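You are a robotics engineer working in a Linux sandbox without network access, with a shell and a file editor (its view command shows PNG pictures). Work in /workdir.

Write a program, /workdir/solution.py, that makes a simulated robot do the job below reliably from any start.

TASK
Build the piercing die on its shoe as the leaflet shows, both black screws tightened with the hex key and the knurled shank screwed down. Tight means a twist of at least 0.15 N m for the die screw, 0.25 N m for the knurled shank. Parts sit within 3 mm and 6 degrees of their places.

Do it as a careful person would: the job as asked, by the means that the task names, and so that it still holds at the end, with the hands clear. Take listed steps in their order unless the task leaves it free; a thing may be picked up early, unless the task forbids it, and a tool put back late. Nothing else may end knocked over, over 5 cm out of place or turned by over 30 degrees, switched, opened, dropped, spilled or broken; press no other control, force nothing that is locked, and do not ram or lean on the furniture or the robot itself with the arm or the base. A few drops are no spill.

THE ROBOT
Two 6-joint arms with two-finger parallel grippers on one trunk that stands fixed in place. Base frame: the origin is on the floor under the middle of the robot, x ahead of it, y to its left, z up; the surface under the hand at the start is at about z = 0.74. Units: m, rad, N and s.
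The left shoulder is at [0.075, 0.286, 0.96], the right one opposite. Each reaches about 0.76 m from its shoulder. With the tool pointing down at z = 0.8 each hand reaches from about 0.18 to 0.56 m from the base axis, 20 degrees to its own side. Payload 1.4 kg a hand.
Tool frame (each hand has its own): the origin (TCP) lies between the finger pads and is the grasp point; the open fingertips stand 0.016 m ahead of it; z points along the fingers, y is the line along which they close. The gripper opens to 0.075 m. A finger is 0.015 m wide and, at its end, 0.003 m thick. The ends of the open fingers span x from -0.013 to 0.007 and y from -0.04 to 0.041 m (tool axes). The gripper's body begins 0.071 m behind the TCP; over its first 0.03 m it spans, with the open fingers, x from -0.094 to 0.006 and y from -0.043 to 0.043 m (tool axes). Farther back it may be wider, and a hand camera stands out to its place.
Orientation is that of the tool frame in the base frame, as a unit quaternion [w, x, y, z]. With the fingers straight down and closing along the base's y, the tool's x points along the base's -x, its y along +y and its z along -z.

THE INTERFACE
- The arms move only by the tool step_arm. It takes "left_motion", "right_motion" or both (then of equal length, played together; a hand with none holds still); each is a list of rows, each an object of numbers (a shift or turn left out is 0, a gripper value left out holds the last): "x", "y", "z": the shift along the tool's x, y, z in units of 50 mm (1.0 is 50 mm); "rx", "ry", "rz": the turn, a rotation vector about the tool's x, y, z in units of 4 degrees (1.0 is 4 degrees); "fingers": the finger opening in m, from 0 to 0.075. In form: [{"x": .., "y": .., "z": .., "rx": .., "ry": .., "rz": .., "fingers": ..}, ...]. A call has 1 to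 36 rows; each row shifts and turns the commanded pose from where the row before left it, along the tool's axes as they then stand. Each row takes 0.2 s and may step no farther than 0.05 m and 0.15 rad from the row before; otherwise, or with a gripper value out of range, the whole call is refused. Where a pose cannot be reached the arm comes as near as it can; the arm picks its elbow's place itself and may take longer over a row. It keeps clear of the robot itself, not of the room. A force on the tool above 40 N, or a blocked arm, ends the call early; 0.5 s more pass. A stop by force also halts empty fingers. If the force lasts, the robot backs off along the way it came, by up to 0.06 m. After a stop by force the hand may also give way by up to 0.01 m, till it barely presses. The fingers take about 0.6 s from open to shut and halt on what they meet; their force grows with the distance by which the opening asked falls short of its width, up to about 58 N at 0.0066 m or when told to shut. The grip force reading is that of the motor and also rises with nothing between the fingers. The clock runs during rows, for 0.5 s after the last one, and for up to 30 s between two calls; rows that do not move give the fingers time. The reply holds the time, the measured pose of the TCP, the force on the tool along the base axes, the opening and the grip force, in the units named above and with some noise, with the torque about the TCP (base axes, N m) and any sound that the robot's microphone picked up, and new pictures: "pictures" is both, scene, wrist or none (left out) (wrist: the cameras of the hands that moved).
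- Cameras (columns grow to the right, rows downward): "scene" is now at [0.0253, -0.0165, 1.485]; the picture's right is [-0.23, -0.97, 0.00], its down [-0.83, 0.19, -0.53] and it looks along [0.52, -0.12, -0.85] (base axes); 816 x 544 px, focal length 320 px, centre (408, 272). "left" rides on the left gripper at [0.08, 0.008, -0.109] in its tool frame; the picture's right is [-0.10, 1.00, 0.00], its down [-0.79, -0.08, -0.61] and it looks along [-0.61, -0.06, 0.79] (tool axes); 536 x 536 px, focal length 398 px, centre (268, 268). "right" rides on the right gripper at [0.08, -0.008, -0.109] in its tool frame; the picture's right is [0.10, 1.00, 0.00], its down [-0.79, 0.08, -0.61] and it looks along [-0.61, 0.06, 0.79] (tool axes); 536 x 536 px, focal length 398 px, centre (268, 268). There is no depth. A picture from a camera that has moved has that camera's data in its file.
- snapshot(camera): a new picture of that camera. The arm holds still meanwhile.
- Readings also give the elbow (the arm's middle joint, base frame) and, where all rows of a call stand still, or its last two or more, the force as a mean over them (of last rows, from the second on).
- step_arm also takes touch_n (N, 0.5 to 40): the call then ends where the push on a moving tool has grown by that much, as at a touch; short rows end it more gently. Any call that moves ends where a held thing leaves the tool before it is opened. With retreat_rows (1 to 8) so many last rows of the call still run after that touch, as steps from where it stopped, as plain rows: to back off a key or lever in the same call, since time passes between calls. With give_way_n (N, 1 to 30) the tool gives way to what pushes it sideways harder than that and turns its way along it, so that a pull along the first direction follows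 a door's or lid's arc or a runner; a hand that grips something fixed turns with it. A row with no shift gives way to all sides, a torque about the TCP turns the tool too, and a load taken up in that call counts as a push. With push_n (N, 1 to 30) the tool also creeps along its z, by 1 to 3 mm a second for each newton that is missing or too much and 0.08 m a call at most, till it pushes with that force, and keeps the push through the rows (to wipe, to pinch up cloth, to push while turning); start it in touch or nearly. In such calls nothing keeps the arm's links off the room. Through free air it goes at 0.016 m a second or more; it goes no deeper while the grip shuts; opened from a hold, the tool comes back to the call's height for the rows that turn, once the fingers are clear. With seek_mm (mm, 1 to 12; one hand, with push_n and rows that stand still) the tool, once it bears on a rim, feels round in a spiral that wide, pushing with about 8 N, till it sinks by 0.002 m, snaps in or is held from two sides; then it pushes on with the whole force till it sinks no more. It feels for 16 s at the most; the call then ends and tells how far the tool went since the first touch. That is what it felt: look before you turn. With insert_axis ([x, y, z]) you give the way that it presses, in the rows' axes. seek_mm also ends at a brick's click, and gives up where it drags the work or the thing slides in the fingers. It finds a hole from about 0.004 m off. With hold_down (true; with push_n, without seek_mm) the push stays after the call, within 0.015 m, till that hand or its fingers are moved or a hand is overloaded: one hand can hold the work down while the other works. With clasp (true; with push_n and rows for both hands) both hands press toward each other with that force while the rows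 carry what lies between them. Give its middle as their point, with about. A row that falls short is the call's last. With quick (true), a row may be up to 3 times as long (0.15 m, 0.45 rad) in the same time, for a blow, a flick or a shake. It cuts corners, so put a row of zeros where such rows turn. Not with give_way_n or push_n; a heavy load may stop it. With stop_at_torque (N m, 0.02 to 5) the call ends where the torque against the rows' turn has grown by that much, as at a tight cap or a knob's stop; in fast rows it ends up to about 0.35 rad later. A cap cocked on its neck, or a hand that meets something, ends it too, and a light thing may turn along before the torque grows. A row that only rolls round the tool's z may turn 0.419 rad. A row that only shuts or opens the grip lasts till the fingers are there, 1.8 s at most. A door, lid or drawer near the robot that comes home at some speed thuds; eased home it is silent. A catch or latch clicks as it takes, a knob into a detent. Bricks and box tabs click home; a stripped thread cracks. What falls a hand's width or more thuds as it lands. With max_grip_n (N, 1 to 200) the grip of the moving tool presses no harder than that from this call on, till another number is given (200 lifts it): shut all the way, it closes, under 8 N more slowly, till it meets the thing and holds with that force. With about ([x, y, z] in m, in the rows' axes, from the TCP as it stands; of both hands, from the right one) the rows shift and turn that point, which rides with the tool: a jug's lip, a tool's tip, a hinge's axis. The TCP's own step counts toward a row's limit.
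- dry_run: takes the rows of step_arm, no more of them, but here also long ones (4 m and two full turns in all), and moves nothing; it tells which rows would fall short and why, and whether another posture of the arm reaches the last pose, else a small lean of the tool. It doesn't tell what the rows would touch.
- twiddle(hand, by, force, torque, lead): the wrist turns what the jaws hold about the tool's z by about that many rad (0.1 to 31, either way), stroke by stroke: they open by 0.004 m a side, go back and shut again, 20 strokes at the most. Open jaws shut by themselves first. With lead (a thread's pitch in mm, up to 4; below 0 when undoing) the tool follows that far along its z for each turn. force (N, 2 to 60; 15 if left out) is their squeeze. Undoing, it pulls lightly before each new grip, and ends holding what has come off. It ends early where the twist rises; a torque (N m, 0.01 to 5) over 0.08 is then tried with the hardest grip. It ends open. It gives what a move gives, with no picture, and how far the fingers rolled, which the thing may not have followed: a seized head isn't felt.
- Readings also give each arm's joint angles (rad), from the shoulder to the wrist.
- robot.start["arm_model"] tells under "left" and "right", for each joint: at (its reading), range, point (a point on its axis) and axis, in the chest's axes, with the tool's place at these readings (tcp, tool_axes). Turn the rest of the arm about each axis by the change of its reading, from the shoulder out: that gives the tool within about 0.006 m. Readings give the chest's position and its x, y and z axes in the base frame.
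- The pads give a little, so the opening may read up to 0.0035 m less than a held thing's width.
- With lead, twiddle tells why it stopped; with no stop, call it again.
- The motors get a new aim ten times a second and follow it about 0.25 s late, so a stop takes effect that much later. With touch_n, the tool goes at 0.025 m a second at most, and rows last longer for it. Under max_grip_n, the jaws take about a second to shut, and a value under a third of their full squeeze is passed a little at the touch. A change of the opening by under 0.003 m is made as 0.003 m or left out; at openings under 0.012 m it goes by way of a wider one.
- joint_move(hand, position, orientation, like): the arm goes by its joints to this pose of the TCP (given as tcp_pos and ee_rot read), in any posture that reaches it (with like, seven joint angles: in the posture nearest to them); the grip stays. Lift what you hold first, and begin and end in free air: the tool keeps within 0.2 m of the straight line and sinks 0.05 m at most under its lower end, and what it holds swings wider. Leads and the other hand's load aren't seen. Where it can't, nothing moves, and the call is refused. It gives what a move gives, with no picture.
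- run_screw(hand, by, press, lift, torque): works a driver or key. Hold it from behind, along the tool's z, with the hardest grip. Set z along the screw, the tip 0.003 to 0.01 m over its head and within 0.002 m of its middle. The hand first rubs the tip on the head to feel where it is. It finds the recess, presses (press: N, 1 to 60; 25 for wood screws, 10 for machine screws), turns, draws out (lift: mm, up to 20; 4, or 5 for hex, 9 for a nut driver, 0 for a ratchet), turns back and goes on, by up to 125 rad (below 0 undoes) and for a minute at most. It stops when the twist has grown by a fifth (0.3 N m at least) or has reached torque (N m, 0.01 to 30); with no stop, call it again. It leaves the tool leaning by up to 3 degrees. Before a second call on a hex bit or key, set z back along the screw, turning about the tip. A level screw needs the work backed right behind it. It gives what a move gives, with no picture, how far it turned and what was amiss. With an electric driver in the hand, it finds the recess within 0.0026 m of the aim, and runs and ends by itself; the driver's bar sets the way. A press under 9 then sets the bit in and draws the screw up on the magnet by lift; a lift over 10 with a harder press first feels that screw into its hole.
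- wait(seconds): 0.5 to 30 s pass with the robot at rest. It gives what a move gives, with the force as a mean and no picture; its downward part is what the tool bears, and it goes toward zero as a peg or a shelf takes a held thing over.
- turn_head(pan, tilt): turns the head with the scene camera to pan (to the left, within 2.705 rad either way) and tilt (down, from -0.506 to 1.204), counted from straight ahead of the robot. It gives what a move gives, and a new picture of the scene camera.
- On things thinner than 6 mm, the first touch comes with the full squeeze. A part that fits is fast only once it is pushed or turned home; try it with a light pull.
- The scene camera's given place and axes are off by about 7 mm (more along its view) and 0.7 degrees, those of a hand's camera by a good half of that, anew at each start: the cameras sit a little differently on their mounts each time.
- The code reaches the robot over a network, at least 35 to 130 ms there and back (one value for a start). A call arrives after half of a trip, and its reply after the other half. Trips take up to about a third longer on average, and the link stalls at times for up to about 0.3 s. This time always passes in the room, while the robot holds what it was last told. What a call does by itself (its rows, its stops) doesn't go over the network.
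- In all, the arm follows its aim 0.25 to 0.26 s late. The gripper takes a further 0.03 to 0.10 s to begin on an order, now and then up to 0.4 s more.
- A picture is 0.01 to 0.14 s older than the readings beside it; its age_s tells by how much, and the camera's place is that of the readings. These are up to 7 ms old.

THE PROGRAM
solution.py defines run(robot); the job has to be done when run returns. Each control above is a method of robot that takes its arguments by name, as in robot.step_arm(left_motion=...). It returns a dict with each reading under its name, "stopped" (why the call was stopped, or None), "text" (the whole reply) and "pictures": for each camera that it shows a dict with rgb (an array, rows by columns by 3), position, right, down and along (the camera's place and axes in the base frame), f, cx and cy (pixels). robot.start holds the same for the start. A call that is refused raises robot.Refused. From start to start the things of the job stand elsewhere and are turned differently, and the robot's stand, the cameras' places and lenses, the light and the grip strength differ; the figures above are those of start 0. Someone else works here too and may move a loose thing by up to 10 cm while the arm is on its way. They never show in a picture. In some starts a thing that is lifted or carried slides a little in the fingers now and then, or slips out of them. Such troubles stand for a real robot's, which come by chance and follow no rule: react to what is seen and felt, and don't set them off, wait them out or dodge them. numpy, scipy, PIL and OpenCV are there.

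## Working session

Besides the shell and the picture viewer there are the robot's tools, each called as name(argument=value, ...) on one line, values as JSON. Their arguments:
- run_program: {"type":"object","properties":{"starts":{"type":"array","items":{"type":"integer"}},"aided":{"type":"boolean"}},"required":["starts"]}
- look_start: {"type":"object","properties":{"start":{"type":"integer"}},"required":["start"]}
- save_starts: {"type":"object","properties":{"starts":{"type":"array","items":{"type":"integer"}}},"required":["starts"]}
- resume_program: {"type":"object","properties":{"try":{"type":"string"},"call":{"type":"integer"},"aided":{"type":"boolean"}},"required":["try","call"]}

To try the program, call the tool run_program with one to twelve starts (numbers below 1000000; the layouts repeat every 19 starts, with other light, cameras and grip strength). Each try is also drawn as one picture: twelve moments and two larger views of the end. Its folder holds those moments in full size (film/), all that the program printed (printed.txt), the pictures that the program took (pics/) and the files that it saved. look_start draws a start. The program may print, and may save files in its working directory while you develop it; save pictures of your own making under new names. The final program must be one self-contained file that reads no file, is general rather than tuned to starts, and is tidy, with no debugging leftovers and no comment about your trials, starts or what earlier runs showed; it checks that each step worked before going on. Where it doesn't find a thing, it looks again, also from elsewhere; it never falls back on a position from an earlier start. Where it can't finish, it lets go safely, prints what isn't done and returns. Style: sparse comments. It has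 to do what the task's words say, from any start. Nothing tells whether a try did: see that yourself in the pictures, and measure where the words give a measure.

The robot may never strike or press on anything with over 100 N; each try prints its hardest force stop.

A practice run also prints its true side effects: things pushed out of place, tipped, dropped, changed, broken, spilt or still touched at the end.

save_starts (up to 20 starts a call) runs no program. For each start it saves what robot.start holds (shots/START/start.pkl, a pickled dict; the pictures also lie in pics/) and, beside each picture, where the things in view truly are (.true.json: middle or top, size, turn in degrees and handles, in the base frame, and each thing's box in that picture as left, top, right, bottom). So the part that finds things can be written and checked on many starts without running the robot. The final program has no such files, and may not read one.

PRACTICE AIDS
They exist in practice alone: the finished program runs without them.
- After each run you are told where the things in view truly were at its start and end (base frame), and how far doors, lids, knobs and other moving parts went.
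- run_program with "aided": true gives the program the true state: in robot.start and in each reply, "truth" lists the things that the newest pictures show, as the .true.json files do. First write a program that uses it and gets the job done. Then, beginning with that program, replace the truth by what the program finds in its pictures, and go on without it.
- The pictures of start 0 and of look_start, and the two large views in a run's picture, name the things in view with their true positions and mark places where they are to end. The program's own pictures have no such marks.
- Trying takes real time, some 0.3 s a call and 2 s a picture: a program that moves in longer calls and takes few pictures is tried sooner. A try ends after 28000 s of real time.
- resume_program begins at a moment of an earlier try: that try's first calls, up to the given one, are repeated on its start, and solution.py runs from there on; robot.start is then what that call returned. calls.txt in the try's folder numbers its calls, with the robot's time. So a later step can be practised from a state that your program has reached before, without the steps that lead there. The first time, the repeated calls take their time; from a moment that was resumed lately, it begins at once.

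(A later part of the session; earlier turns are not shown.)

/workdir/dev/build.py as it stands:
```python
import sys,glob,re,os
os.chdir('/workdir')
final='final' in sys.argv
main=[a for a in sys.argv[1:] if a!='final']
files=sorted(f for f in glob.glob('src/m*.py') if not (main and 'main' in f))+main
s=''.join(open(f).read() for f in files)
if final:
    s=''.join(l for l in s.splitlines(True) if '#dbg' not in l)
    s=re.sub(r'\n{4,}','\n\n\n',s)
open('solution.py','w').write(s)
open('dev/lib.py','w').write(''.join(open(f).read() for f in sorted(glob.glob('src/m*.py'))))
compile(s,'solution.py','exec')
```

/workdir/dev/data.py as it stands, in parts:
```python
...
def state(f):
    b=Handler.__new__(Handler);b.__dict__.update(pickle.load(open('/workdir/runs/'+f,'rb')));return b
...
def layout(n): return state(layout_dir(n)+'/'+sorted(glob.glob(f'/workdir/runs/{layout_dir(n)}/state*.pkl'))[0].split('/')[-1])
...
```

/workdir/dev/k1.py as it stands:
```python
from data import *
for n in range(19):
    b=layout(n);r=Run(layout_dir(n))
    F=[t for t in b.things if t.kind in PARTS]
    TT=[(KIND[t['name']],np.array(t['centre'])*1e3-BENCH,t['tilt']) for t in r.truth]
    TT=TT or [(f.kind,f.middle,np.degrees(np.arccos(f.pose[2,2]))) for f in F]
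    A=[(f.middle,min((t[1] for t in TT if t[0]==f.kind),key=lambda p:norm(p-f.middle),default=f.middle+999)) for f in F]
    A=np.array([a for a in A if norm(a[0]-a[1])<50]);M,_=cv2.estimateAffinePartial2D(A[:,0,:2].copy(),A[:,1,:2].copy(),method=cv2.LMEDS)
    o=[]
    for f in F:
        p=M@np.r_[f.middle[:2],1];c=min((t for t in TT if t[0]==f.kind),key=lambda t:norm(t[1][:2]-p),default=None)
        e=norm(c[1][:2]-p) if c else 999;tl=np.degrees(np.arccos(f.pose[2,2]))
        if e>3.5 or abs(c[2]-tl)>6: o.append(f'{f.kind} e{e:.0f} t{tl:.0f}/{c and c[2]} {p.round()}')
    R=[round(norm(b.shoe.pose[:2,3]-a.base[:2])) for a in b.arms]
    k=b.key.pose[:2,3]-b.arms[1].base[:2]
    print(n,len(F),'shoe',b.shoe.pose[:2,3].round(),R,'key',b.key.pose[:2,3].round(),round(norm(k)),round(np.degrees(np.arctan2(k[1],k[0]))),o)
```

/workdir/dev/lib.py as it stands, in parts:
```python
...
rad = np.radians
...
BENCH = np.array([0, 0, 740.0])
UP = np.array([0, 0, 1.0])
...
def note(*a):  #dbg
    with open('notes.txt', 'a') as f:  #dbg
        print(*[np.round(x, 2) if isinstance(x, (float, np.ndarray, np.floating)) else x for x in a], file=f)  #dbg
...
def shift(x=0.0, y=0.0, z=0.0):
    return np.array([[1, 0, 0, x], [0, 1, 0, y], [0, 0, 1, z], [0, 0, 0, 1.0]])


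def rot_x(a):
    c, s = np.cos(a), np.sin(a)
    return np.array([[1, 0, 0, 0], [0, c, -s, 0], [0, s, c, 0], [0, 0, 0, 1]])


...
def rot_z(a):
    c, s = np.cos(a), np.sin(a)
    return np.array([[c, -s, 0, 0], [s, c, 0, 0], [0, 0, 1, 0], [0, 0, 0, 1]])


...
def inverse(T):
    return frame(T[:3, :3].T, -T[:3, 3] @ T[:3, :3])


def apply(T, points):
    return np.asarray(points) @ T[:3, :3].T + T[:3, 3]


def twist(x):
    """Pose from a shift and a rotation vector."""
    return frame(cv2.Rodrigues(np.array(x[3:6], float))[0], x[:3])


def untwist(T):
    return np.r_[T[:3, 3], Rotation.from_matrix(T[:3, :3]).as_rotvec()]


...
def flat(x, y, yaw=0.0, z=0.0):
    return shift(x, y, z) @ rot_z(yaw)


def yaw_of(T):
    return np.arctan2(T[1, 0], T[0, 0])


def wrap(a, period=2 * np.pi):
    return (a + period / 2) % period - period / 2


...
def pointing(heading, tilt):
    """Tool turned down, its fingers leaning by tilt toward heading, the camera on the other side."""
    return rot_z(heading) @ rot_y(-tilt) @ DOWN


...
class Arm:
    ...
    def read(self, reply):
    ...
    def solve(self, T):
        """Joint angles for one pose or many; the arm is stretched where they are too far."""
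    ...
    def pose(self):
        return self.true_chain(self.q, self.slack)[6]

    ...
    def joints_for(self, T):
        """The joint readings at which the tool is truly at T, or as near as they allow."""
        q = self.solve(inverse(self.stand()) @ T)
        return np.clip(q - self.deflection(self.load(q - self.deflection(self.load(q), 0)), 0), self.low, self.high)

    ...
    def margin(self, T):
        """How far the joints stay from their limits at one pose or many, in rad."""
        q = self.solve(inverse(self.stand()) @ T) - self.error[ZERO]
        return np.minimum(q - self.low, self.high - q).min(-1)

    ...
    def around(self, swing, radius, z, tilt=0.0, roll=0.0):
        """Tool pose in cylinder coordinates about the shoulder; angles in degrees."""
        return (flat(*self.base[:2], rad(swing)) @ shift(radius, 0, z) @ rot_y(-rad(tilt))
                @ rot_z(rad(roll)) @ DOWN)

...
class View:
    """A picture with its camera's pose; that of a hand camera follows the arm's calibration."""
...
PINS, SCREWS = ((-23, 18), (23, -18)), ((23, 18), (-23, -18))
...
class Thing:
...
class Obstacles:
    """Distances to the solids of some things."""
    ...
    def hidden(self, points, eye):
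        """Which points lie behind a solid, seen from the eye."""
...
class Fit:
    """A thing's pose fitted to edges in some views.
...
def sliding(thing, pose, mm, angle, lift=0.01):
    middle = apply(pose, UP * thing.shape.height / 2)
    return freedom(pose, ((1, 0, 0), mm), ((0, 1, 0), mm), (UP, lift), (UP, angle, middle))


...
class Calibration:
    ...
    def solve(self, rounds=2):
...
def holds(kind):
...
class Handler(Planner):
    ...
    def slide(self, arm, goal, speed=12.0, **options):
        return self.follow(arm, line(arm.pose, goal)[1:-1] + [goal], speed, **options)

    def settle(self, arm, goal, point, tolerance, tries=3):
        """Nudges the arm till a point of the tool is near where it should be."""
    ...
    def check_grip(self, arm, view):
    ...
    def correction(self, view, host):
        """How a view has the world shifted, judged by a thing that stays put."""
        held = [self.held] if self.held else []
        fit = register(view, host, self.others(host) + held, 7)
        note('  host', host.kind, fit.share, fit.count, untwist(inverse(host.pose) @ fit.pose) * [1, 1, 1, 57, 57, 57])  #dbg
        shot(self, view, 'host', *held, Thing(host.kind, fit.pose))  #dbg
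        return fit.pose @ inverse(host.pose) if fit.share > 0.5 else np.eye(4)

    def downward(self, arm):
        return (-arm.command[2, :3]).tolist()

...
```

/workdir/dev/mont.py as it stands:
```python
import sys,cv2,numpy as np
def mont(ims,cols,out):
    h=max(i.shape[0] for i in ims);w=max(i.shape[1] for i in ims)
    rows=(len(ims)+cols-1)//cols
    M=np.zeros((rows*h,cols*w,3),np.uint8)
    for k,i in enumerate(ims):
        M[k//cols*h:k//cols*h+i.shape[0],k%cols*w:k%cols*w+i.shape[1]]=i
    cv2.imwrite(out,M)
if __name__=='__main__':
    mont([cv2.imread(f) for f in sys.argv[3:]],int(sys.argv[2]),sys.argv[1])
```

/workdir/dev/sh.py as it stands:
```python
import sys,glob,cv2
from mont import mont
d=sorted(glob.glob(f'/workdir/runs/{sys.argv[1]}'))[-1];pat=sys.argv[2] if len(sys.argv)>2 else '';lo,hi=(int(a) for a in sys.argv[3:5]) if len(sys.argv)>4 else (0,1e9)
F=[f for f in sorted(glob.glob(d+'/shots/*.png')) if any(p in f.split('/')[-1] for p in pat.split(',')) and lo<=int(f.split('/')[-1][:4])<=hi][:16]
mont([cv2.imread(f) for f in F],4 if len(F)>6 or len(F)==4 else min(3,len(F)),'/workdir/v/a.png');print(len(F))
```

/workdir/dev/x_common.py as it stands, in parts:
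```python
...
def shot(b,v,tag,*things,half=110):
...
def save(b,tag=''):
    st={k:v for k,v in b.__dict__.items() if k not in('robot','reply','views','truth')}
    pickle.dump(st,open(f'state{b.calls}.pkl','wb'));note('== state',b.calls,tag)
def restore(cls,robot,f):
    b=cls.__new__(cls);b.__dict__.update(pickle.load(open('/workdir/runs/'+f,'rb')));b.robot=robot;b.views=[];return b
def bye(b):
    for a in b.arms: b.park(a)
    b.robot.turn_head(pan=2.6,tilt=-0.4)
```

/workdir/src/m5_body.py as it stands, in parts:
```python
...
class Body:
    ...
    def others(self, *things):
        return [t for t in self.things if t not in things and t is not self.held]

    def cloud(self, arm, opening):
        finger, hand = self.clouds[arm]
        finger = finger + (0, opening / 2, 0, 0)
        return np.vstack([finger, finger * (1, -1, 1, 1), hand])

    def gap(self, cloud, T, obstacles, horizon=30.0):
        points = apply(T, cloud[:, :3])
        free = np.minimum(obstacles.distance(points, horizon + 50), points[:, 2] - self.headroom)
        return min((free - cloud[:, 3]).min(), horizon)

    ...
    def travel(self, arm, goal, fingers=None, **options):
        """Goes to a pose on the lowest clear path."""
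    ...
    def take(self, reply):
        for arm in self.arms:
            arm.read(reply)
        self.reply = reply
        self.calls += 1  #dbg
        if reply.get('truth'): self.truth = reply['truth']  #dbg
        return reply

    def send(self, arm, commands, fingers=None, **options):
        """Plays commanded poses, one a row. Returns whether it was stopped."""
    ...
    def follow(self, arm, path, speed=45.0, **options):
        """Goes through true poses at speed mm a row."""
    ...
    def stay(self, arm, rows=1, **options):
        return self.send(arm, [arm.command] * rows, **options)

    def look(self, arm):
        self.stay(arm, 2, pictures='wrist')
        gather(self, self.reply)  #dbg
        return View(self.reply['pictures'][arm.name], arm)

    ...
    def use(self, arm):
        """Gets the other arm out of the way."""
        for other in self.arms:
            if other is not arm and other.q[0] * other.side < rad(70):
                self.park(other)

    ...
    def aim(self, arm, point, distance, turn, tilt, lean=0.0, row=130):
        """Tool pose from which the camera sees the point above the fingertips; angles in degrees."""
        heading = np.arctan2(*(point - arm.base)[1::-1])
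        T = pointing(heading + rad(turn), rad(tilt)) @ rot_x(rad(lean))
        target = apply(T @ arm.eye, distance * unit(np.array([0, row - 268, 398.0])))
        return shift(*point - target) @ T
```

```bash
cd /workdir/dev && export OMP_NUM_THREADS=1 OPENBLAS_NUM_THREADS=1 && cat > k2.py <<'E'
from data import *
def hold(lean,tilt,off=0): return shift(off,0,109)@rot_x(rad(lean))@pointing(0,rad(tilt))@shift(0,0,-3)
def stroke(arm,T,H):
    ys=np.arange(-180,180,5);P=np.array([T@rot_z(rad(y))@H for y in ys])
    ok=np.minimum(arm.margin(P),arm.margin(shift(z=20)@P))>0.06
    best=c=0
    for o in np.r_[ok,ok]:
        c=c+1 if o else 0;best=max(best,c)
    return min(max(best-1,0)*5,360)
for n in range(19):
    b=layout(n);o=[]
    for lean in (0,20,45,90):
        best=(-1,)
        for arm in b.arms:
          for s in(1,-1):
            for tilt in range(-64,81,8):
              for f in (0,np.pi):
                H=hold(s*lean,tilt);T=b.key.pose@rot_z(f)@H
                m=min(arm.margin(T),arm.margin(shift(z=28)@T))
                if m>0.04:
                    st=min(stroke(arm,b.shoe.pose@shift(*p,48),H) for p in SCREWS)
                    if (st,-abs(tilt))>best[:2]: best=(st,-abs(tilt),arm.name[0],s*lean,tilt,round(m,2))
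        o.append(best[:1]+best[2:])
    print(n,*o)
E
python k2.py
```

```text
0 (150, 'r', 0, 72, np.float64(0.13)) (150, 'r', 20, 40, np.float64(0.5)) (135, 'r', 45, 64, np.float64(0.61)) (25, 'r', 90, -8, np.float64(0.43))
1 (185, 'r', 0, 32, np.float64(0.09)) (155, 'r', 20, 24, np.float64(0.83)) (135, 'r', 45, 48, np.float64(0.7)) (10, 'r', -90, 32, np.float64(0.05))
2 (235, 'r', 0, 0, np.float64(0.37)) (165, 'r', 20, 24, np.float64(0.68)) (135, 'r', 45, 40, np.float64(0.41)) (0, 'r', 90, -48, np.float64(0.04))
3 (235, 'r', 0, 0, np.float64(0.13)) (160, 'r', 20, 24, np.float64(0.91)) (135, 'r', 45, 40, np.float64(0.76)) (5, 'r', -90, -56, np.float64(0.07))
4 (165, 'r', 0, 48, np.float64(0.17)) (155, 'r', 20, 32, np.float64(0.8)) (135, 'r', 45, 48, np.float64(0.69)) (20, 'r', 90, 0, np.float64(0.14))
5 (235, 'r', 0, 0, np.float64(0.18)) (160, 'r', 20, 24, np.float64(0.87)) (135, 'r', 45, 32, np.float64(0.77)) (0, 'r', 90, -16, np.float64(0.11))
6 (-1,) (145, 'r', 20, 40, np.float64(0.64)) (135, 'r', 45, 72, np.float64(0.25)) (35, 'r', 90, 0, np.float64(0.09))
7 (190, 'r', 0, 32, np.float64(0.15)) (155, 'r', 20, 24, np.float64(0.84)) (135, 'r', 45, 48, np.float64(0.7)) (10, 'r', -90, 32, np.float64(0.08))
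8 (-1,) (145, 'r', -20, 40, np.float64(0.13)) (130, 'r', 45, 56, np.float64(0.31)) (50, 'r', 90, 0, np.float64(0.04))
9 (-1,) (145, 'r', 20, 48, np.float64(0.54)) (130, 'r', 45, 56, np.float64(0.49)) (40, 'r', 90, 0, np.float64(0.15))
10 (-1,) (145, 'r', 20, 40, np.float64(0.57)) (135, 'r', 45, 64, np.float64(0.47)) (35, 'r', 90, -8, np.float64(0.3))
11 (155, 'r', 0, 64, np.float64(0.36)) (160, 'r', 20, 40, np.float64(0.39)) (135, 'r', 45, 32, np.float64(0.92)) (0, 'r', 90, 0, np.float64(0.54))
12 (-1,) (145, 'r', 20, 40, np.float64(0.6)) (135, 'r', 45, 64, np.float64(0.45)) (30, 'r', -90, -48, np.float64(0.16))
13 (-1,) (125, 'r', 20, 56, np.float64(0.06)) (125, 'r', 45, 56, np.float64(0.27)) (130, 'r', 90, 0, np.float64(0.1))
14 (190, 'r', 0, 32, np.float64(0.29)) (155, 'r', 20, 24, np.float64(0.86)) (130, 'r', 45, 32, np.float64(0.78)) (5, 'r', 90, -16, np.float64(0.33))
15 (-1,) (145, 'r', 20, 48, np.float64(0.53)) (135, 'r', 45, 80, np.float64(0.11)) (40, 'r', 90, -16, np.float64(0.26))
16 (170, 'l', 0, 48, np.float64(0.11)) (175, 'l', 20, 32, np.float64(0.11)) (135, 'l', 45, 16, np.float64(0.26)) (130, 'r', -90, -40, np.float64(0.13))
17 (180, 'r', 0, 8, np.float64(0.11)) (150, 'r', 20, 40, np.float64(0.53)) (135, 'r', 45, 56, np.float64(0.39)) (30, 'r', -90, -48, np.float64(0.09))
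18 (170, 'r', 0, 40, np.float64(0.09)) (155, 'r', 20, 40, np.float64(0.77)) (135, 'r', 45, 64, np.float64(0.51)) (20, 'r', 90, 8, np.float64(0.06))
```

```bash
cd /workdir
cat > dev/x_d.py <<'E'


def tr(b,*names):
    return [(t['name'][:9],np.array(t['centre'])*1e3-BENCH,t['yaw'],t['tilt']) for t in getattr(b,'truth',[]) if any(n in t['name'] for n in names)]
def watch(b,arm,point,dist=170,tilt=(10,45)):
    obstacles=Obstacles(b.others());cloud=b.cloud(arm,75);best=None
    for _ in range(400):
        x=b.random.uniform((dist,-60,tilt[0],-10),(dist+120,60,tilt[1],10));T=b.aim(arm,point,*x)
        if arm.margin(T)>.05 and b.gap(cloud,T,obstacles)>15 and not obstacles.hidden(point[None],(T@arm.eye)[:3,3])[0]:
            c=x[0]+abs(x[1])
            if best is None or c<best[0]: best=(c,T)
    return best[1]
def run(robot):
    b=restore(Handler,robot,'023_start1/state233.pkl');L,R=b.arms;key=b.key
    screw=[t for t in b.things if t.kind=='screw' and t.firm][0]
    b.use(R)
    p=screw.pose[:3,3]+UP*29
    b.travel(R,watch(b,R,p,150,(-30,0)),fingers=75);v=b.look(R);shot(b,v,'head',screw,half=40);note(tr(b,'screw'))
    b.travel(R,watch(b,R,key.pose[:3,3]+UP*70,170));v=b.look(R);shot(b,v,'key',key,b.stand,half=200);note(tr(b,'key'))
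    # nudge
    radial=np.arctan2(*(key.pose[:2,3]-R.base[:2])[::-1]);yaw=yaw_of(key.pose);turn=wrap(radial-yaw,np.pi);s=np.sign(turn)
    note('turn',np.degrees(turn))
    c=key.pose[:3,3]
    if np.cos(yaw+turn-radial)>0: yaw+=np.pi
    def tip(a):
        P=apply(flat(*c[:2],a),(30,-s*12,112));return shift(*P)@pointing(radial,rad(35))@shift(-2,0,-14)
    path=[tip(a) for a in np.linspace(yaw-s*rad(25),yaw+turn,12)]
    note([round(R.margin(T),2) for T in path])
    b.travel(R,shift(z=30)@path[0],fingers=0);b.slide(R,path[0]);shot(b,b.look(R),'nudge0',key,half=200)
    b.follow(R,path[1:],4);v=b.look(R);key.pose=key.pose@rot_z(turn);shot(b,v,'nudge1',key,half=200);note(tr(b,'key'))
    b.slide(R,shift(z=30)@tip(yaw+turn-s*rad(10)))
    b.travel(R,watch(b,R,key.pose[:3,3]+UP*70,170),fingers=75);v=b.look(R);shot(b,v,'key',key,b.stand,half=200);note(tr(b,'key'))
    save(b,'nudged');bye(b)
E
python dev/build.py dev/x_common.py dev/x_d.py
```

```text
(no output)
```

resume_program(try="023_start1", call=233, aided=true)

```text
start 1: the program crashed; ended at 463 s after 3 calls; force stops 0; side effects: none; picture: runs/026_start1/film.png
truly, at the start (base frame, m): guide pillar middle [0.493, 0.22, 0.801], turned -90.0 degrees; dowel pin middle [0.571, 0.049, 0.757], turned -74.0 degrees; die button middle [0.655, 0.178, 0.752], turned 39.0 degrees; die spring middle [0.592, -0.161, 0.765], turned 62.0 degrees; punch middle [0.355, -0.022, 0.764], turned 161.0 degrees; guide pillar middle [0.493, 0.17, 0.801], turned -90.0 degrees; dowel pin middle [0.605, 0.137, 0.757], turned 37.0 degrees; die button middle [0.375, 0.023, 0.752], turned -173.0 degrees; die spring middle [0.535, -0.288, 0.765], turned 70.0 degrees; guide bush middle [0.48, -0.378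, 0.753], turned -77.0 degrees; punch middle [0.273, -0.118, 0.764], turned -120.0 degrees; die block middle [0.356, -0.33, 0.748], turned 153.0 degrees; punch plate middle [0.361, -0.175, 0.749], turned 80.0 degrees; die screw middle [0.599, -0.094, 0.745], turned 7.0 degrees; die screw middle [0.57, 0.097, 0.745], turned -115.0 degrees; knurled shank middle [0.651, 0.09, 0.759], turned 116.0 degrees
truly, at the end (base frame, m): guide pillar middle [0.493, 0.22, 0.801], turned -90.0 degrees; dowel pin middle [0.476, -0.087, 0.762], turned -90.0 degrees; die button middle [0.458, -0.122, 0.778], turned 22.0 degrees; die spring middle [0.592, -0.161, 0.765], turned 62.0 degrees; guide bush middle [0.35, -0.593, 0.753], turned 149.0 degrees; punch middle [0.355, -0.022, 0.764], turned 161.0 degrees; guide pillar middle [0.493, 0.17, 0.801], turned -90.0 degrees; dowel pin middle [0.44, -0.133, 0.762], turned -23.0 degrees; die button middle [0.458, -0.098, 0.778], turned -39.0 degrees; die spring middle [0.535, -0.288, 0.765], turned 70.0 degrees; guide bush middle [0.48, -0.378, 0.753], turned -77.0 degrees; punch middle [0.273, -0.118, 0.764], turned -120.0 degrees; die block middle [0.458, -0.11, 0.773], turned -90.0 degrees; punch plate middle [0.361, -0.175, 0.749], turned 80.0 degrees; die screw middle [0.44, -0.087, 0.779], turned 153.0 degrees; die screw middle [0.57, 0.097, 0.745], turned -115.0 degrees
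Traceback (most recent call last):
  File "solution.py", line 1679, in run
    b.travel(R,watch(b,R,key.pose[:3,3]+UP*70,170));v=b.look(R);shot(b,v,'key',key,b.stand,half=200);note(tr(b,'key'))
               ~~~~~^^^^^^^^^^^^^^^^^^^^^^^^^^^^^^
  File "solution.py", line 1672, in watch
    return best[1]
           ~~~~^^^
TypeError: 'NoneType' object is not subscriptable
```

```bash
cd /workdir && cat runs/026_start1/notes.txt; python dev/sh.py 026_start1
```

```text
[('die screw', array([440., -87.,  39.]), 153.0, 0), ('die screw', array([570.,  97.,   5.]), -115.0, 81)]
1
```

View /workdir/v/a.png

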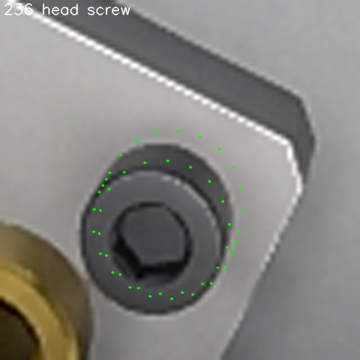

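```bash
cd /workdir && sed -i 's/ and not obstacles.hidden(point\[None\],(T@arm.eye)\[:3,3\])\[0\]:/ and not Obstacles(b.others(b.key)).hidden(point[None],(T@arm.eye)[:3,3])[0]:/' dev/x_d.py && python dev/build.py dev/x_common.py dev/x_d.py
```

```text
(no output)
```

resume_program(try="023_start1", call=233, aided=true)

```text
start 1: the program ran to its end; ended at 487 s after 16 calls; force stops 0; side effects: none; picture: runs/027_start1/film.png
truly, at the start (base frame, m): guide pillar middle [0.493, 0.22, 0.801], turned -90.0 degrees; dowel pin middle [0.571, 0.049, 0.757], turned -74.0 degrees; die button middle [0.655, 0.178, 0.752], turned 39.0 degrees; die spring middle [0.592, -0.161, 0.765], turned 62.0 degrees; punch middle [0.355, -0.022, 0.764], turned 161.0 degrees; guide pillar middle [0.493, 0.17, 0.801], turned -90.0 degrees; dowel pin middle [0.605, 0.137, 0.757], turned 37.0 degrees; die button middle [0.375, 0.023, 0.752], turned -173.0 degrees; die spring middle [0.535, -0.288, 0.765], turned 70.0 degrees; guide bush middle [0.48, -0.378, 0.753], turned -77.0 degrees; punch middle [0.273, -0.118, 0.764], turned -120.0 degrees; die block middle [0.356, -0.33, 0.748], turned 153.0 degrees; punch plate middle [0.361, -0.175, 0.749], turned 80.0 degrees; die screw middle [0.599, -0.094, 0.745], turned 7.0 degrees; die screw middle [0.57, 0.097, 0.745], turned -115.0 degrees; knurled shank middle [0.651, 0.09, 0.759], turned 116.0 degrees
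truly, at the end (base frame, m): dowel pin middle [0.476, -0.087, 0.762], turned -90.0 degrees; die button middle [0.458, -0.122, 0.778], turned 22.0 degrees; die spring middle [0.592, -0.161, 0.765], turned 62.0 degrees; guide bush middle [0.35, -0.593, 0.753], turned 149.0 degrees; punch middle [0.355, -0.022, 0.764], turned 161.0 degrees; die button middle [0.458, -0.098, 0.778], turned -39.0 degrees; die spring middle [0.535, -0.288, 0.765], turned 70.0 degrees; guide bush middle [0.48, -0.378, 0.753], turned -77.0 degrees; die block middle [0.458, -0.11, 0.773], turned -90.0 degrees; punch plate middle [0.361, -0.175, 0.749], turned 80.0 degrees; die screw middle [0.44, -0.087, 0.779], turned 153.0 degrees; red hex key middle [0.564, -0.49, 0.805], turned -31.0 degrees
```

```bash
cd /workdir && cat runs/027_start1/notes.txt; python dev/sh.py 027_start1
```

```text
[('die screw', array([440., -87.,  39.]), 153.0, 0)]
[('red hex k', array([ 568., -490.,   65.]), -90.0, 0)]
turn 69.15
[np.float64(0.91), np.float64(0.94), np.float64(0.97), np.float64(1.0), np.float64(1.03), np.float64(1.06), np.float64(1.09), np.float64(1.12), np.float64(1.14), np.float64(1.16), np.float64(1.18), np.float64(1.19)]
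[('red hex k', array([ 564., -490.,   65.]), -31.0, 5)]
[('red hex k', array([ 564., -490.,   65.]), -31.0, 5)]
== state 246 nudged
  stop left None ['left hand out of reach, approached as far as the arm can'] [0.3 0.6 0.4]
5
```

View /workdir/v/a.png

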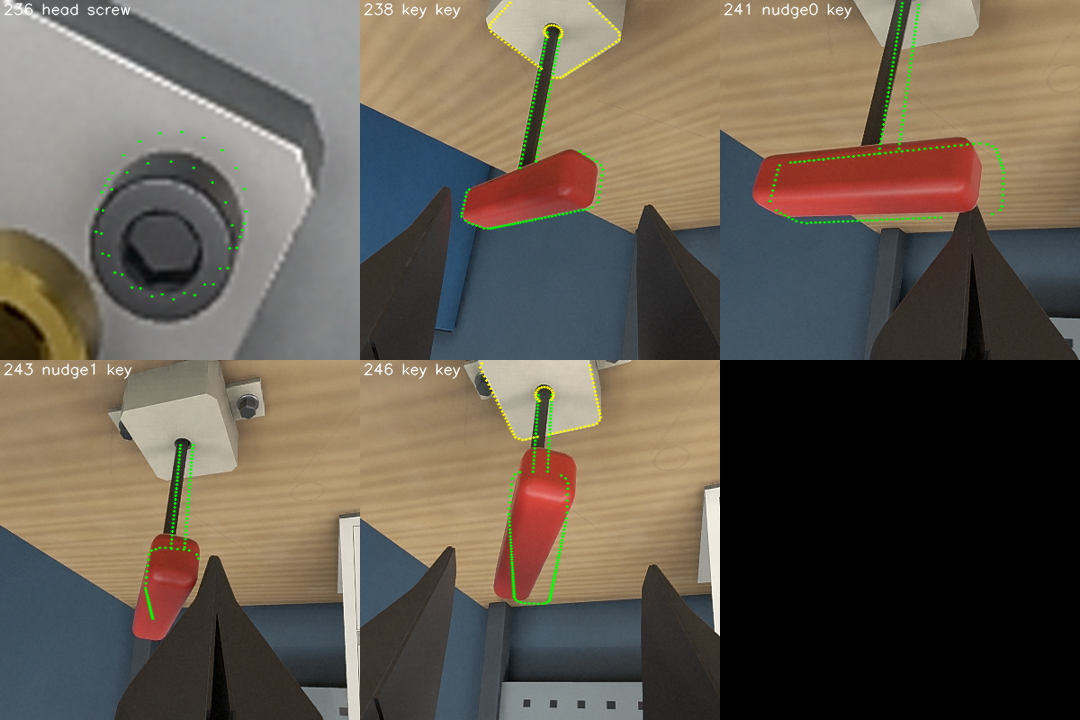

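```bash
cd /workdir/dev && export OMP_NUM_THREADS=1 OPENBLAS_NUM_THREADS=1 && cat > k3.py <<'E'
from data import *
exec(open('k2.py').read().split('for n in range')[0])
for n in range(19):
    b=layout(n);o=[]
    for lean,psi in ((0,22),(0,45),(10,20),(45,0),(45,20),(30,0)):
        best=(-1,)
        for arm in b.arms:
          for s in(1,-1):
            for tilt in range(0,81,8):
              for f in (0,np.pi):
                H=hold(s*lean,tilt)
                m=max(min(arm.margin(T),arm.margin(shift(z=28)@T)) for T in [b.key.pose@rot_z(f+rad(p))@H for p in(-psi,0,psi)])
                if m>0.08:
                    st=min(stroke(arm,b.shoe.pose@shift(*p,48),H) for p in SCREWS)
                    if (min(st,130),-abs(tilt))>best[:2]: best=(min(st,130),-abs(tilt),arm.name[0],st,tilt)
        o.append(best[2:])
    print(n,*o)
E
python k3.py
```

```text
0 ('r', 160, 48) ('r', 165, 40) ('r', 160, 40) ('r', 130, 40) ('r', 130, 40) ('r', 130, 24)
1 ('r', 205, 24) ('r', 205, 24) ('r', 155, 8) ('r', 130, 32) ('r', 130, 32) ('r', 130, 16)
2 ('r', 235, 0) ('r', 235, 0) ('r', 150, 0) ('r', 130, 16) ('r', 130, 16) ('r', 130, 8)
3 ('r', 235, 0) ('r', 235, 0) ('r', 140, 0) ('r', 130, 24) ('r', 130, 24) ('r', 130, 8)
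4 ('r', 175, 32) ('r', 180, 24) ('r', 155, 16) ('r', 130, 40) ('r', 130, 40) ('r', 130, 24)
5 ('r', 235, 0) ('r', 235, 0) ('r', 140, 0) ('r', 135, 32) ('r', 130, 24) ('r', 135, 16)
6 ('r', 150, 40) ('r', 150, 32) ('r', 140, 24) ('r', 130, 48) ('r', 130, 48) ('r', 130, 32)
7 ('r', 205, 24) ('r', 205, 24) ('r', 160, 8) ('r', 130, 32) ('r', 130, 32) ('r', 130, 16)
8 ('r', 145, 32) ('r', 130, 24) ('r', 135, 24) ('r', 130, 56) ('r', 130, 48) ('r', 130, 32)
9 ('r', 150, 40) ('r', 140, 32) ('r', 135, 24) ('r', 130, 56) ('r', 130, 40) ('r', 130, 32)
10 ('r', 160, 40) ('r', 150, 32) ('r', 150, 32) ('r', 130, 48) ('r', 130, 48) ('r', 130, 32)
11 ('r', 180, 48) ('r', 190, 40) ('r', 175, 40) ('r', 130, 24) ('r', 130, 24) ('r', 145, 24)
12 ('r', 160, 32) ('r', 160, 32) ('r', 150, 24) ('r', 130, 48) ('r', 130, 48) ('r', 130, 32)
13 ('r', 130, 64) ('r', 130, 64) ('r', 130, 64) ('r', 125, 56) ('r', 130, 72) ('r', 130, 56)
14 ('r', 205, 24) ('r', 205, 24) ('r', 130, 0) ('r', 130, 32) ('r', 130, 32) ('r', 135, 16)
15 ('r', 150, 40) ('r', 150, 32) ('r', 135, 24) ('r', 130, 56) ('r', 130, 40) ('r', 130, 32)
16 ('l', 170, 48) ('l', 185, 40) ('l', 185, 40) ('l', 135, 16) ('l', 130, 8) ('l', 160, 24)
17 ('r', 180, 8) ('r', 180, 8) ('r', 150, 16) ('r', 130, 48) ('r', 130, 40) ('r', 130, 24)
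18 ('r', 175, 32) ('r', 185, 24) ('r', 135, 8) ('r', 130, 40) ('r', 130, 40) ('r', 135, 24)
```

```bash
cd /workdir
python - <<'E'
s=open('dev/x_d.py').read()
open('dev/x_common.py','a').write(s[:s.index('def run')])
E
cat > dev/x_d.py <<'E'


def tilt_of(h): return round(np.degrees(np.arctan2(h.pose[0,2],-h.pose[2,2])))
def run(robot):
    b=restore(Handler,robot,'023_start1/state233.pkl');L,R=b.arms;key=b.key
    screw=[t for t in b.things if t.kind=='screw' and t.firm][0];blk=[t for t in b.things if t.kind=='block'][0]
    b.use(R)
    hold=[h for h in holds('key') if tilt_of(h)==24][0];note(hold.pose,hold.cost)
    key.pose=flat(*key.pose[:2,3],yaw_of(key.pose),6)
    c=[(R.margin(key.pose@rot_z(a)@hold.pose),a) for a in rad([-22,22,158,202])];m,psi=max(c);note(m,psi)
    goal=key.pose@rot_z(psi)@hold.pose
    b.travel(R,shift(z=40)@goal,fingers=60);v=b.look(R)
    fit=Fit([v],key,key.pose,sliding(key,key.pose,3,0.05,1),b.others(key));note(fit.share,fit.moved);key.pose=fit.pose;shot(b,v,'key',key,half=260)
    goal=key.pose@rot_z(psi)@hold.pose
    b.slide(R,shift(z=2)@goal);b.settle(R,goal,(0,0,10),1.2);b.stay(R,1,fingers=0);note('grip',R.width,untwist(inverse(goal)@R.pose)*[1,1,1,57,57,57])
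    b.held,b.grip=key,inverse(hold.pose)
    b.slide(R,shift(z=45)@goal,6);v=b.look(R);key.pose=v.tool@b.grip;shot(b,v,'held',key,half=260);note(tr(b,'key'),key.middle,R.force)
    head=screw.pose@shift(z=29)
    ys=np.arange(-180,180,5);ok=np.array([R.margin(flat(*head[:2,3],rad(y),48)@hold.pose) for y in ys]);note(ys[ok>.06])
    y0=ys[np.argmax([min(ok[i],ok[(i-12)%72],ok[(i-24)%72]) for i in range(72)])];note('y0',y0)
    T=flat(*head[:2,3],rad(y0),head[2,3]+10)@hold.pose
    b.travel(R,T);v=b.look(R);key.pose=v.tool@b.grip;shot(b,v,'over',Thing('screw',screw.pose),key,blk,half=70);note(tr(b,'key','screw'),key.middle,key.pose[:3,2])
    b.held=None
    b.travel(L,watch(b,L,head[:3,3],190,(10,45)),fingers=75);v=b.look(L);shot(b,v,'side',screw,key,blk,half=70);shot(b,v,'side',key,screw,blk,half=260);note(tr(b,'key','screw'))
    b.held=key;b.y0=y0
    save(b,'over')
E
python dev/build.py dev/x_common.py dev/x_d.py
```

```text
(no output)
```

resume_program(try="023_start1", call=233, aided=true)

```text
start 1: the program ran to its end; ended at 479 s after 12 calls; force stops 0; side effects: die key is still touched; picture: runs/028_start1/film.png
truly, at the start (base frame, m): guide pillar middle [0.493, 0.22, 0.801], turned -90.0 degrees; dowel pin middle [0.571, 0.049, 0.757], turned -74.0 degrees; die button middle [0.655, 0.178, 0.752], turned 39.0 degrees; die spring middle [0.592, -0.161, 0.765], turned 62.0 degrees; punch middle [0.355, -0.022, 0.764], turned 161.0 degrees; guide pillar middle [0.493, 0.17, 0.801], turned -90.0 degrees; dowel pin middle [0.605, 0.137, 0.757], turned 37.0 degrees; die button middle [0.375, 0.023, 0.752], turned -173.0 degrees; die spring middle [0.535, -0.288, 0.765], turned 70.0 degrees; guide bush middle [0.48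, -0.378, 0.753], turned -77.0 degrees; punch middle [0.273, -0.118, 0.764], turned -120.0 degrees; die block middle [0.356, -0.33, 0.748], turned 153.0 degrees; punch plate middle [0.361, -0.175, 0.749], turned 80.0 degrees; die screw middle [0.599, -0.094, 0.745], turned 7.0 degrees; die screw middle [0.57, 0.097, 0.745], turned -115.0 degrees; knurled shank middle [0.651, 0.09, 0.759], turned 116.0 degrees
truly, at the end (base frame, m): guide pillar middle [0.493, 0.22, 0.801], turned -90.0 degrees; dowel pin middle [0.476, -0.087, 0.762], turned -90.0 degrees; die button middle [0.458, -0.122, 0.778], turned 22.0 degrees; punch middle [0.355, -0.022, 0.764], turned 161.0 degrees; guide pillar middle [0.493, 0.17, 0.801], turned -90.0 degrees; die button middle [0.458, -0.098, 0.778], turned -39.0 degrees; die spring middle [0.535, -0.288, 0.765], turned 70.0 degrees; guide bush middle [0.48, -0.378, 0.753], turned -77.0 degrees; punch middle [0.273, -0.118, 0.764], turned -120.0 degrees; die block middle [0.458, -0.11, 0.773], turned -90.0 degrees; punch plate middle [0.361, -0.175, 0.749], turned 80.0 degrees; die screw middle [0.44, -0.087, 0.779], turned 153.0 degrees; die screw middle [0.57, 0.097, 0.745], turned -115.0 degrees; knurled shank middle [0.651, 0.09, 0.759], turned 116.0 degrees; red hex key middle [0.438, -0.091, 0.859], turned 89.0 degrees; leaflet middle [0.781, -0.188, 0.873], turned -87.0 degrees
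```

```bash
cd /workdir && cat runs/028_start1/notes.txt; python dev/sh.py 028_start1
```

```text
[[ -0.91   0.     0.41  -3.96]
 [  0.     1.     0.     0.  ]
 [ -0.41   0.    -0.91 107.52]
 [  0.     0.     0.     1.  ]] 1.25
0.44 3.53
0.75 [ 0.61 -1.51 -0.63  0.28]
   miss [-0.07 -4.19 -1.78]
   miss [ 0.33 -0.94 -0.46]
grip 17.2 [-0.51  0.21 -1.31 -0.07 -0.2  -0.12]
[('red hex k', array([ 568., -490.,  108.]), -68.0, 1)] [ 559.74 -497.11  109.92] [-6.4  2.  -1.5]
[-75 -70 -65 -60 -55 -50 -45 -40 -35 -30 -25 -20 -15 -10  -5   0   5  10  15  20  25  30  35  40  45  50  55  60  65  70  75  80  85  90  95 100 105 110 115 120 125 130
 135]
y0 90
[('die screw', array([440., -87.,  39.]), 153.0, 0), ('die screw', array([570.,  97.,   5.]), -115.0, 81), ('red hex k', array([438., -91., 119.]), 89.0, 1)] [427.92 -90.84 119.79] [0.01 0.01 1.  ]
  stop left None ['left hand out of reach, approached as far as the arm can'] [-0.3 -0.3 -0.2]
[('die screw', array([440., -87.,  39.]), 153.0, 0), ('die screw', array([570.,  97.,   5.]), -115.0, 81), ('red hex k', array([438., -91., 119.]), 89.0, 1)]
== state 245 over
5
```

View /workdir/v/a.png

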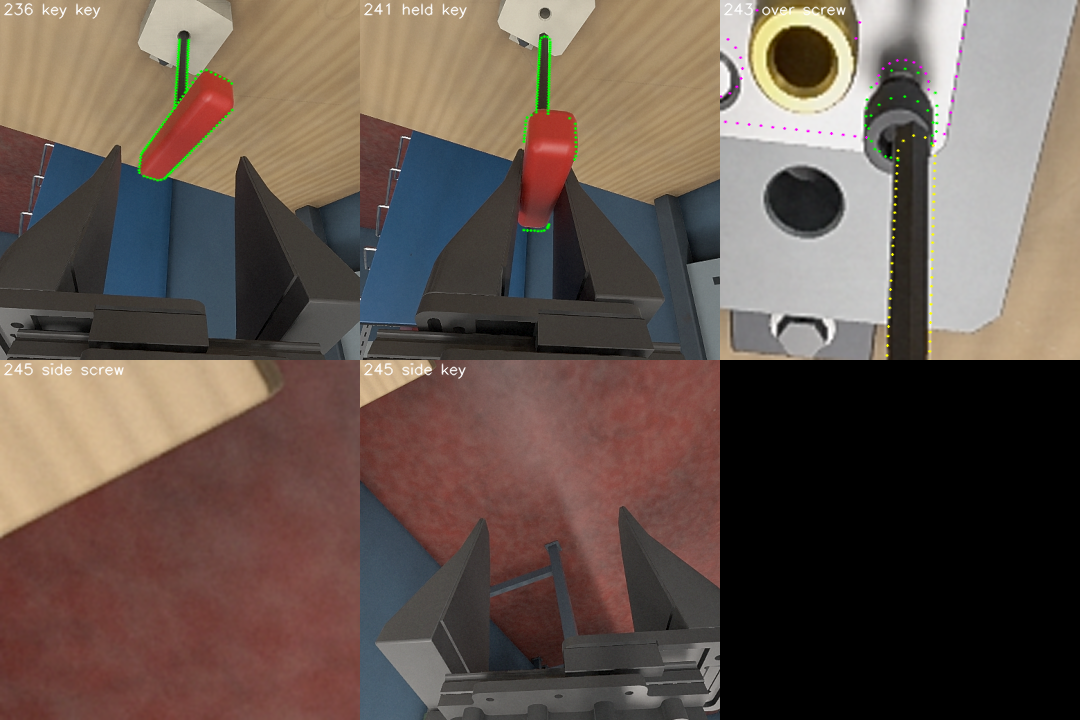

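```bash
cd /workdir && grep -h "stop " runs/02[2-8]*/notes.txt | cut -c1-150 | sort | uniq -c | sort -rn | head; tail -5 runs/028_start1/calls.txt | cut -c1-400; cd dev; python - <<'E'
from data import *
for f in('023_start1/state233.pkl','027_start1/state246.pkl','028_start1/state245.pkl'):
    b=state(f);L=b.arms[0];print(L.q,L.solve(L.command),L.margin(L.command),L.reading[:3,3],L.command[:3,3])
print(L.joints_for(L.around(75,270,260)))
E
```

```text
      1   stop left stopped in row 6 (left hand): the force on the tool changed by as much as was asked; the commanded pose now lies on the row's line, as far
      1   stop left None ['left hand out of reach, approached as far as the arm can'] [0.3 0.6 0.4]
      1   stop left None ['left hand out of reach, approached as far as the arm can'] [-0.3 -0.3 -0.2]
241 469.1 s step_arm
242 475.5 s step_arm
243 476.4 s step_arm
244 478.0 s step_arm
245 478.9 s step_arm
[-0.82  0.71  1.74 -0.05 -0.01 -0.04] [-0.82  0.67  1.75 -0.13  0.01 -0.03] 1.1959884189731755 [419.8 -81.9  61.2] [433.43 -92.67  89.4 ]
[1.19 0.17 1.38 1.53 0.15 0.04] [ 1.3   0.15  1.58  1.39  0.04 -0.04] 0.17236711909462432 [144.4 567.4 304.1] [125.76 565.07 260.64]
[1.18 0.17 1.38 1.53 0.15 0.05] [1.18 0.17 1.38 1.53 0.15 0.05] 0.031624306615789965 [145.  567.5 304. ] [145.  567.5 304. ]
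[ 1.3   0.15  1.58  1.39  0.04 -0.04]
```

```bash
cd /workdir && cat > dev/x_d.py <<'E'


def run(robot):
    b=restore(Handler,robot,'028_start1/state245.pkl');L,R=b.arms;key=b.key
    screw=[t for t in b.things if t.kind=='screw' and t.firm][0];blk=[t for t in b.things if t.kind=='block'][0]
    def rep(tag,text=False):
        note(tag,'tip',apply(R.pose@b.grip,(0,0,0))-screw.pose[:3,3]-UP*29,'cmd-read',R.command[:3,3]-R.reading[:3,3],'F',R.force,'T',R.torque)
        if text: note(' '.join(l for l in b.reply['text'].splitlines() if not l.startswith(('left','right','chest','head'))))
    def up(d,n=1,**o): b.send(R,[shift(z=d*k/n)@R.command for k in range(1,n+1)],**o)
    b.stay(R);rep('start')
    b.send(R,[shift(-20,-8,0)@R.command]);rep('aside')
    for k in range(8): up(-3);rep('down')
    for k in range(6): up(-2);rep('down')
    up(36,4);rep('up')
    up(-18,4);rep('down')
    b.stay(R,8,push_n=8,insert_axis=b.downward(R));rep('push',1)
    b.stay(R,2);rep('stay')
    up(10);rep('up');up(10);rep('up');up(10);rep('up');up(10);rep('up')
    w,x,y,z=b.reply['right_ee_rot']
    b.take(robot.joint_move(hand='right',position=list(b.reply['right_tcp_pos']),orientation=[w,x,y,z]));R.command=R.reading;rep('jm',1)
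E
python dev/build.py dev/x_common.py dev/x_d.py
```

```text
(no output)
```

resume_program(try="028_start1", call=245)

```text
start 1: the program ran to its end; ended at 501 s after 25 calls; force stops 0; side effects: die key is still touched; picture: runs/029_start1/film.png
truly, at the start (base frame, m): guide pillar middle [0.493, 0.22, 0.801], turned -90.0 degrees; dowel pin middle [0.571, 0.049, 0.757], turned -74.0 degrees; die button middle [0.655, 0.178, 0.752], turned 39.0 degrees; die spring middle [0.592, -0.161, 0.765], turned 62.0 degrees; punch middle [0.355, -0.022, 0.764], turned 161.0 degrees; guide pillar middle [0.493, 0.17, 0.801], turned -90.0 degrees; dowel pin middle [0.605, 0.137, 0.757], turned 37.0 degrees; die button middle [0.375, 0.023, 0.752], turned -173.0 degrees; die spring middle [0.535, -0.288, 0.765], turned 70.0 degrees; guide bush middle [0.48, -0.378, 0.753], turned -77.0 degrees; punch middle [0.273, -0.118, 0.764], turned -120.0 degrees; die block middle [0.356, -0.33, 0.748], turned 153.0 degrees; punch plate middle [0.361, -0.175, 0.749], turned 80.0 degrees; die screw middle [0.599, -0.094, 0.745], turned 7.0 degrees; die screw middle [0.57, 0.097, 0.745], turned -115.0 degrees; knurled shank middle [0.651, 0.09, 0.759], turned 116.0 degrees
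truly, at the end (base frame, m): guide pillar middle [0.493, 0.22, 0.801], turned -90.0 degrees; dowel pin middle [0.476, -0.087, 0.762], turned -90.0 degrees; die button middle [0.458, -0.122, 0.778], turned 22.0 degrees; punch middle [0.355, -0.022, 0.764], turned 161.0 degrees; guide pillar middle [0.493, 0.17, 0.801], turned -90.0 degrees; die button middle [0.458, -0.098, 0.778], turned -39.0 degrees; die spring middle [0.535, -0.288, 0.765], turned 70.0 degrees; guide bush middle [0.48, -0.378, 0.753], turned -77.0 degrees; punch middle [0.273, -0.118, 0.764], turned -120.0 degrees; die block middle [0.458, -0.11, 0.773], turned -90.0 degrees; punch plate middle [0.361, -0.175, 0.749], turned 80.0 degrees; die screw middle [0.44, -0.087, 0.779], turned 153.0 degrees; die screw middle [0.57, 0.097, 0.745], turned -115.0 degrees; knurled shank middle [0.651, 0.09, 0.759], turned 116.0 degrees; red hex key middle [0.418, -0.098, 0.854], turned 90.0 degrees; leaflet middle [0.781, -0.188, 0.873], turned -87.0 degrees
```

```bash
cd /workdir && cat runs/029_start1/notes.txt
```

```text
start tip [-2.91 -0.62  6.9 ] cmd-read [ 2.32 -0.94  3.16] F [ 3.3  0.5 -0.3] T [-0.04  0.04 -0.06]
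aside tip [-23.23  -8.29   7.99] cmd-read [ 2.62 -1.14  2.06] F [4.7 1.3 0. ] T [-0.02  0.   -0.03]
down tip [-23.12  -8.79   5.77] cmd-read [ 2.62 -0.34  1.26] F [2.5 1.3 0.3] T [-0.04  0.03 -0.05]
down tip [-22.53  -8.88   2.99] cmd-read [ 1.92 -0.14  1.06] F [1.6 0.7 0.2] T [-0.05  0.   -0.05]
down tip [-22.04  -8.15   0.66] cmd-read [ 1.82 -0.64  0.36] F [ 0.   0.1 -0.4] T [-0.04  0.03  0.03]
down tip [-21.64  -9.06  -1.82] cmd-read [ 1.32  0.06 -0.14] F [ 0.1 -0.1  1.1] T [-0.07  0.02 -0.07]
down tip [-22.54  -8.85  -5.1 ] cmd-read [ 2.22 -0.14  0.16] F [0.3 0.1 0.5] T [-0.01  0.   -0.03]
down tip [-21.52  -8.77  -7.8 ] cmd-read [ 1.22  0.06 -0.14] F [0.  0.6 1.2] T [-0.03 -0.01 -0.03]
down tip [-21.39  -9.15 -11.08] cmd-read [ 1.32 -0.24  0.16] F [ 0.2 -0.1  1.1] T [-0.04  0.02 -0.02]
down tip [-21.73  -8.88 -13.65] cmd-read [ 1.52 -0.24 -0.24] F [-1.  -0.2  0.9] T [-0.03  0.02 -0.02]
down tip [-21.33  -8.66 -15.78] cmd-read [ 1.52 -0.64 -0.14] F [ 0.1 -0.5  1.3] T [-0.04  0.03  0.01]
down tip [-21.4   -8.63 -17.83] cmd-read [ 1.12 -0.34 -0.04] F [-0.7  0.4  0.7] T [-0.05  0.04 -0.02]
down tip [-21.1   -8.57 -20.05] cmd-read [ 1.32 -0.74  0.16] F [0.  0.6 0.5] T [-0.04 -0.04 -0.03]
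down tip [-22.04  -8.9  -22.11] cmd-read [ 1.82 -0.14  0.26] F [0.9 0.  1.1] T [-0.03  0.01 -0.02]
down tip [-21.26  -8.2  -23.94] cmd-read [ 1.52 -1.14  0.06] F [-0.3 -0.8  1.6] T [-0.06 -0.01  0.  ]
down tip [-21.89  -8.35 -26.09] cmd-read [ 1.72 -0.74  0.26] F [2.1 0.5 0.6] T [-0.02  0.07 -0.03]
up tip [-20.75  -8.01   7.33] cmd-read [ 0.72 -1.44  2.66] F [-2.4 -1.2 -2.7] T [ 0.   -0.03 -0.01]
down tip [-21.44  -8.45  -8.32] cmd-read [ 1.42 -0.54  0.36] F [ 0.9 -0.5  1.4] T [-0.05  0.03 -0.02]
push tip [-21.87  -8.86 -29.36] cmd-read [ 1.62 -0.04 21.56] F [ 1.8  0.2 11. ] T [-0.22  0.15 -0.03]
time_s: 496.0
stay tip [-21.87  -8.86 -29.36] cmd-read [ 1.62 -0.04 21.56] F [ 0.6 -0.2 10.1] T [-0.21  0.14 -0.01]
up tip [-21.6   -8.54 -25.19] cmd-read [ 1.42 -0.54 27.36] F [-2.  -1.2 -1.8] T [-0.04  0.    0.04]
up tip [-21.36  -8.64 -16.63] cmd-read [ 1.02 -0.24 28.76] F [ 0.8  0.6 -2.1] T [ 0.   -0.03 -0.04]
up tip [-21.08  -8.11  -6.69] cmd-read [ 0.92 -1.14 28.76] F [-0.4  0.3 -2.5] T [ 0.01 -0.01  0.01]
up tip [-21.2   -7.93   2.66] cmd-read [ 1.02 -1.34 29.36] F [-1.8 -1.  -1.8] T [-0.01 -0.06 -0.03]
jm tip [-21.45  -8.14   1.87] cmd-read [0. 0. 0.] F [-2.1 -0.9 -1.3] T [-0.02 -0.04 -0.01]
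time_s: 501.0
```

```bash
cd /workdir
cat > dev/x_d.py <<'E'


def run(robot):
    b=restore(Handler,robot,'028_start1/state245.pkl');L,R=b.arms;key=b.key
    screw=[t for t in b.things if t.kind=='screw' and t.firm][0];blk=[t for t in b.things if t.kind=='block'][0]
    head=screw.pose[:3,3]+UP*29
    def rep(tag,text=False):
        K=R.pose@b.grip
        note(tag,'tip',K[:3,3]-head,'yaw',round(np.degrees(yaw_of(K)),1),'c-r',R.command[:3,3]-R.reading[:3,3],'F',R.force,'Tz',R.torque[2],[(t[1][2].round(),t[2],t[3]) for t in tr(b,'key','screw') if t[1][2]>20])
        if text or b.reply['stopped']: note(b.reply['stopped'])
    def up(d,n=1,**o): b.send(R,[shift(z=d*k/n)@R.command for k in range(1,n+1)],**o)
    def turn(a,n,**o):
        p=(R.command@b.grip)[:3,3];A=inverse(R.pose)@R.reading;ax=(R.reading@inverse(R.pose))[:3,2]
        b.send(R,[shift(*p)@twist(np.r_[0,0,0,ax*rad(a)*k/n])@shift(*-p)@R.command for k in range(1,n+1)],**o)
    v=b.look(R);b.check_grip(R,v);C=b.correction(v,blk);head=apply(C,head);rep('seen')
    goal=flat(*head[:2],rad(b.y0),head[2]+3)@inverse(b.grip)
    b.slide(R,goal,4);b.settle(R,goal,b.grip[:3,3],.6,4);v=b.look(R);key.pose=v.tool@b.grip;shot(b,v,'over',Thing('screw',C@screw.pose),key,half=40);rep('over')
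    for k in range(4): up(-2);rep('down')
    v=b.look(R);key.pose=v.tool@b.grip;shot(b,v,'down',Thing('screw',C@screw.pose),key,half=40)
    for k in range(8):
        turn(-15,4,pictures='wrist');rep('turn')
        if k%2: v=View(b.reply['pictures']['right'],R);key.pose=v.tool@b.grip;shot(b,v,'turn',Thing('screw',C@screw.pose),key,half=40)
    b.head=head;save(b)
E
python dev/build.py dev/x_common.py dev/x_d.py
```

```text
(no output)
```

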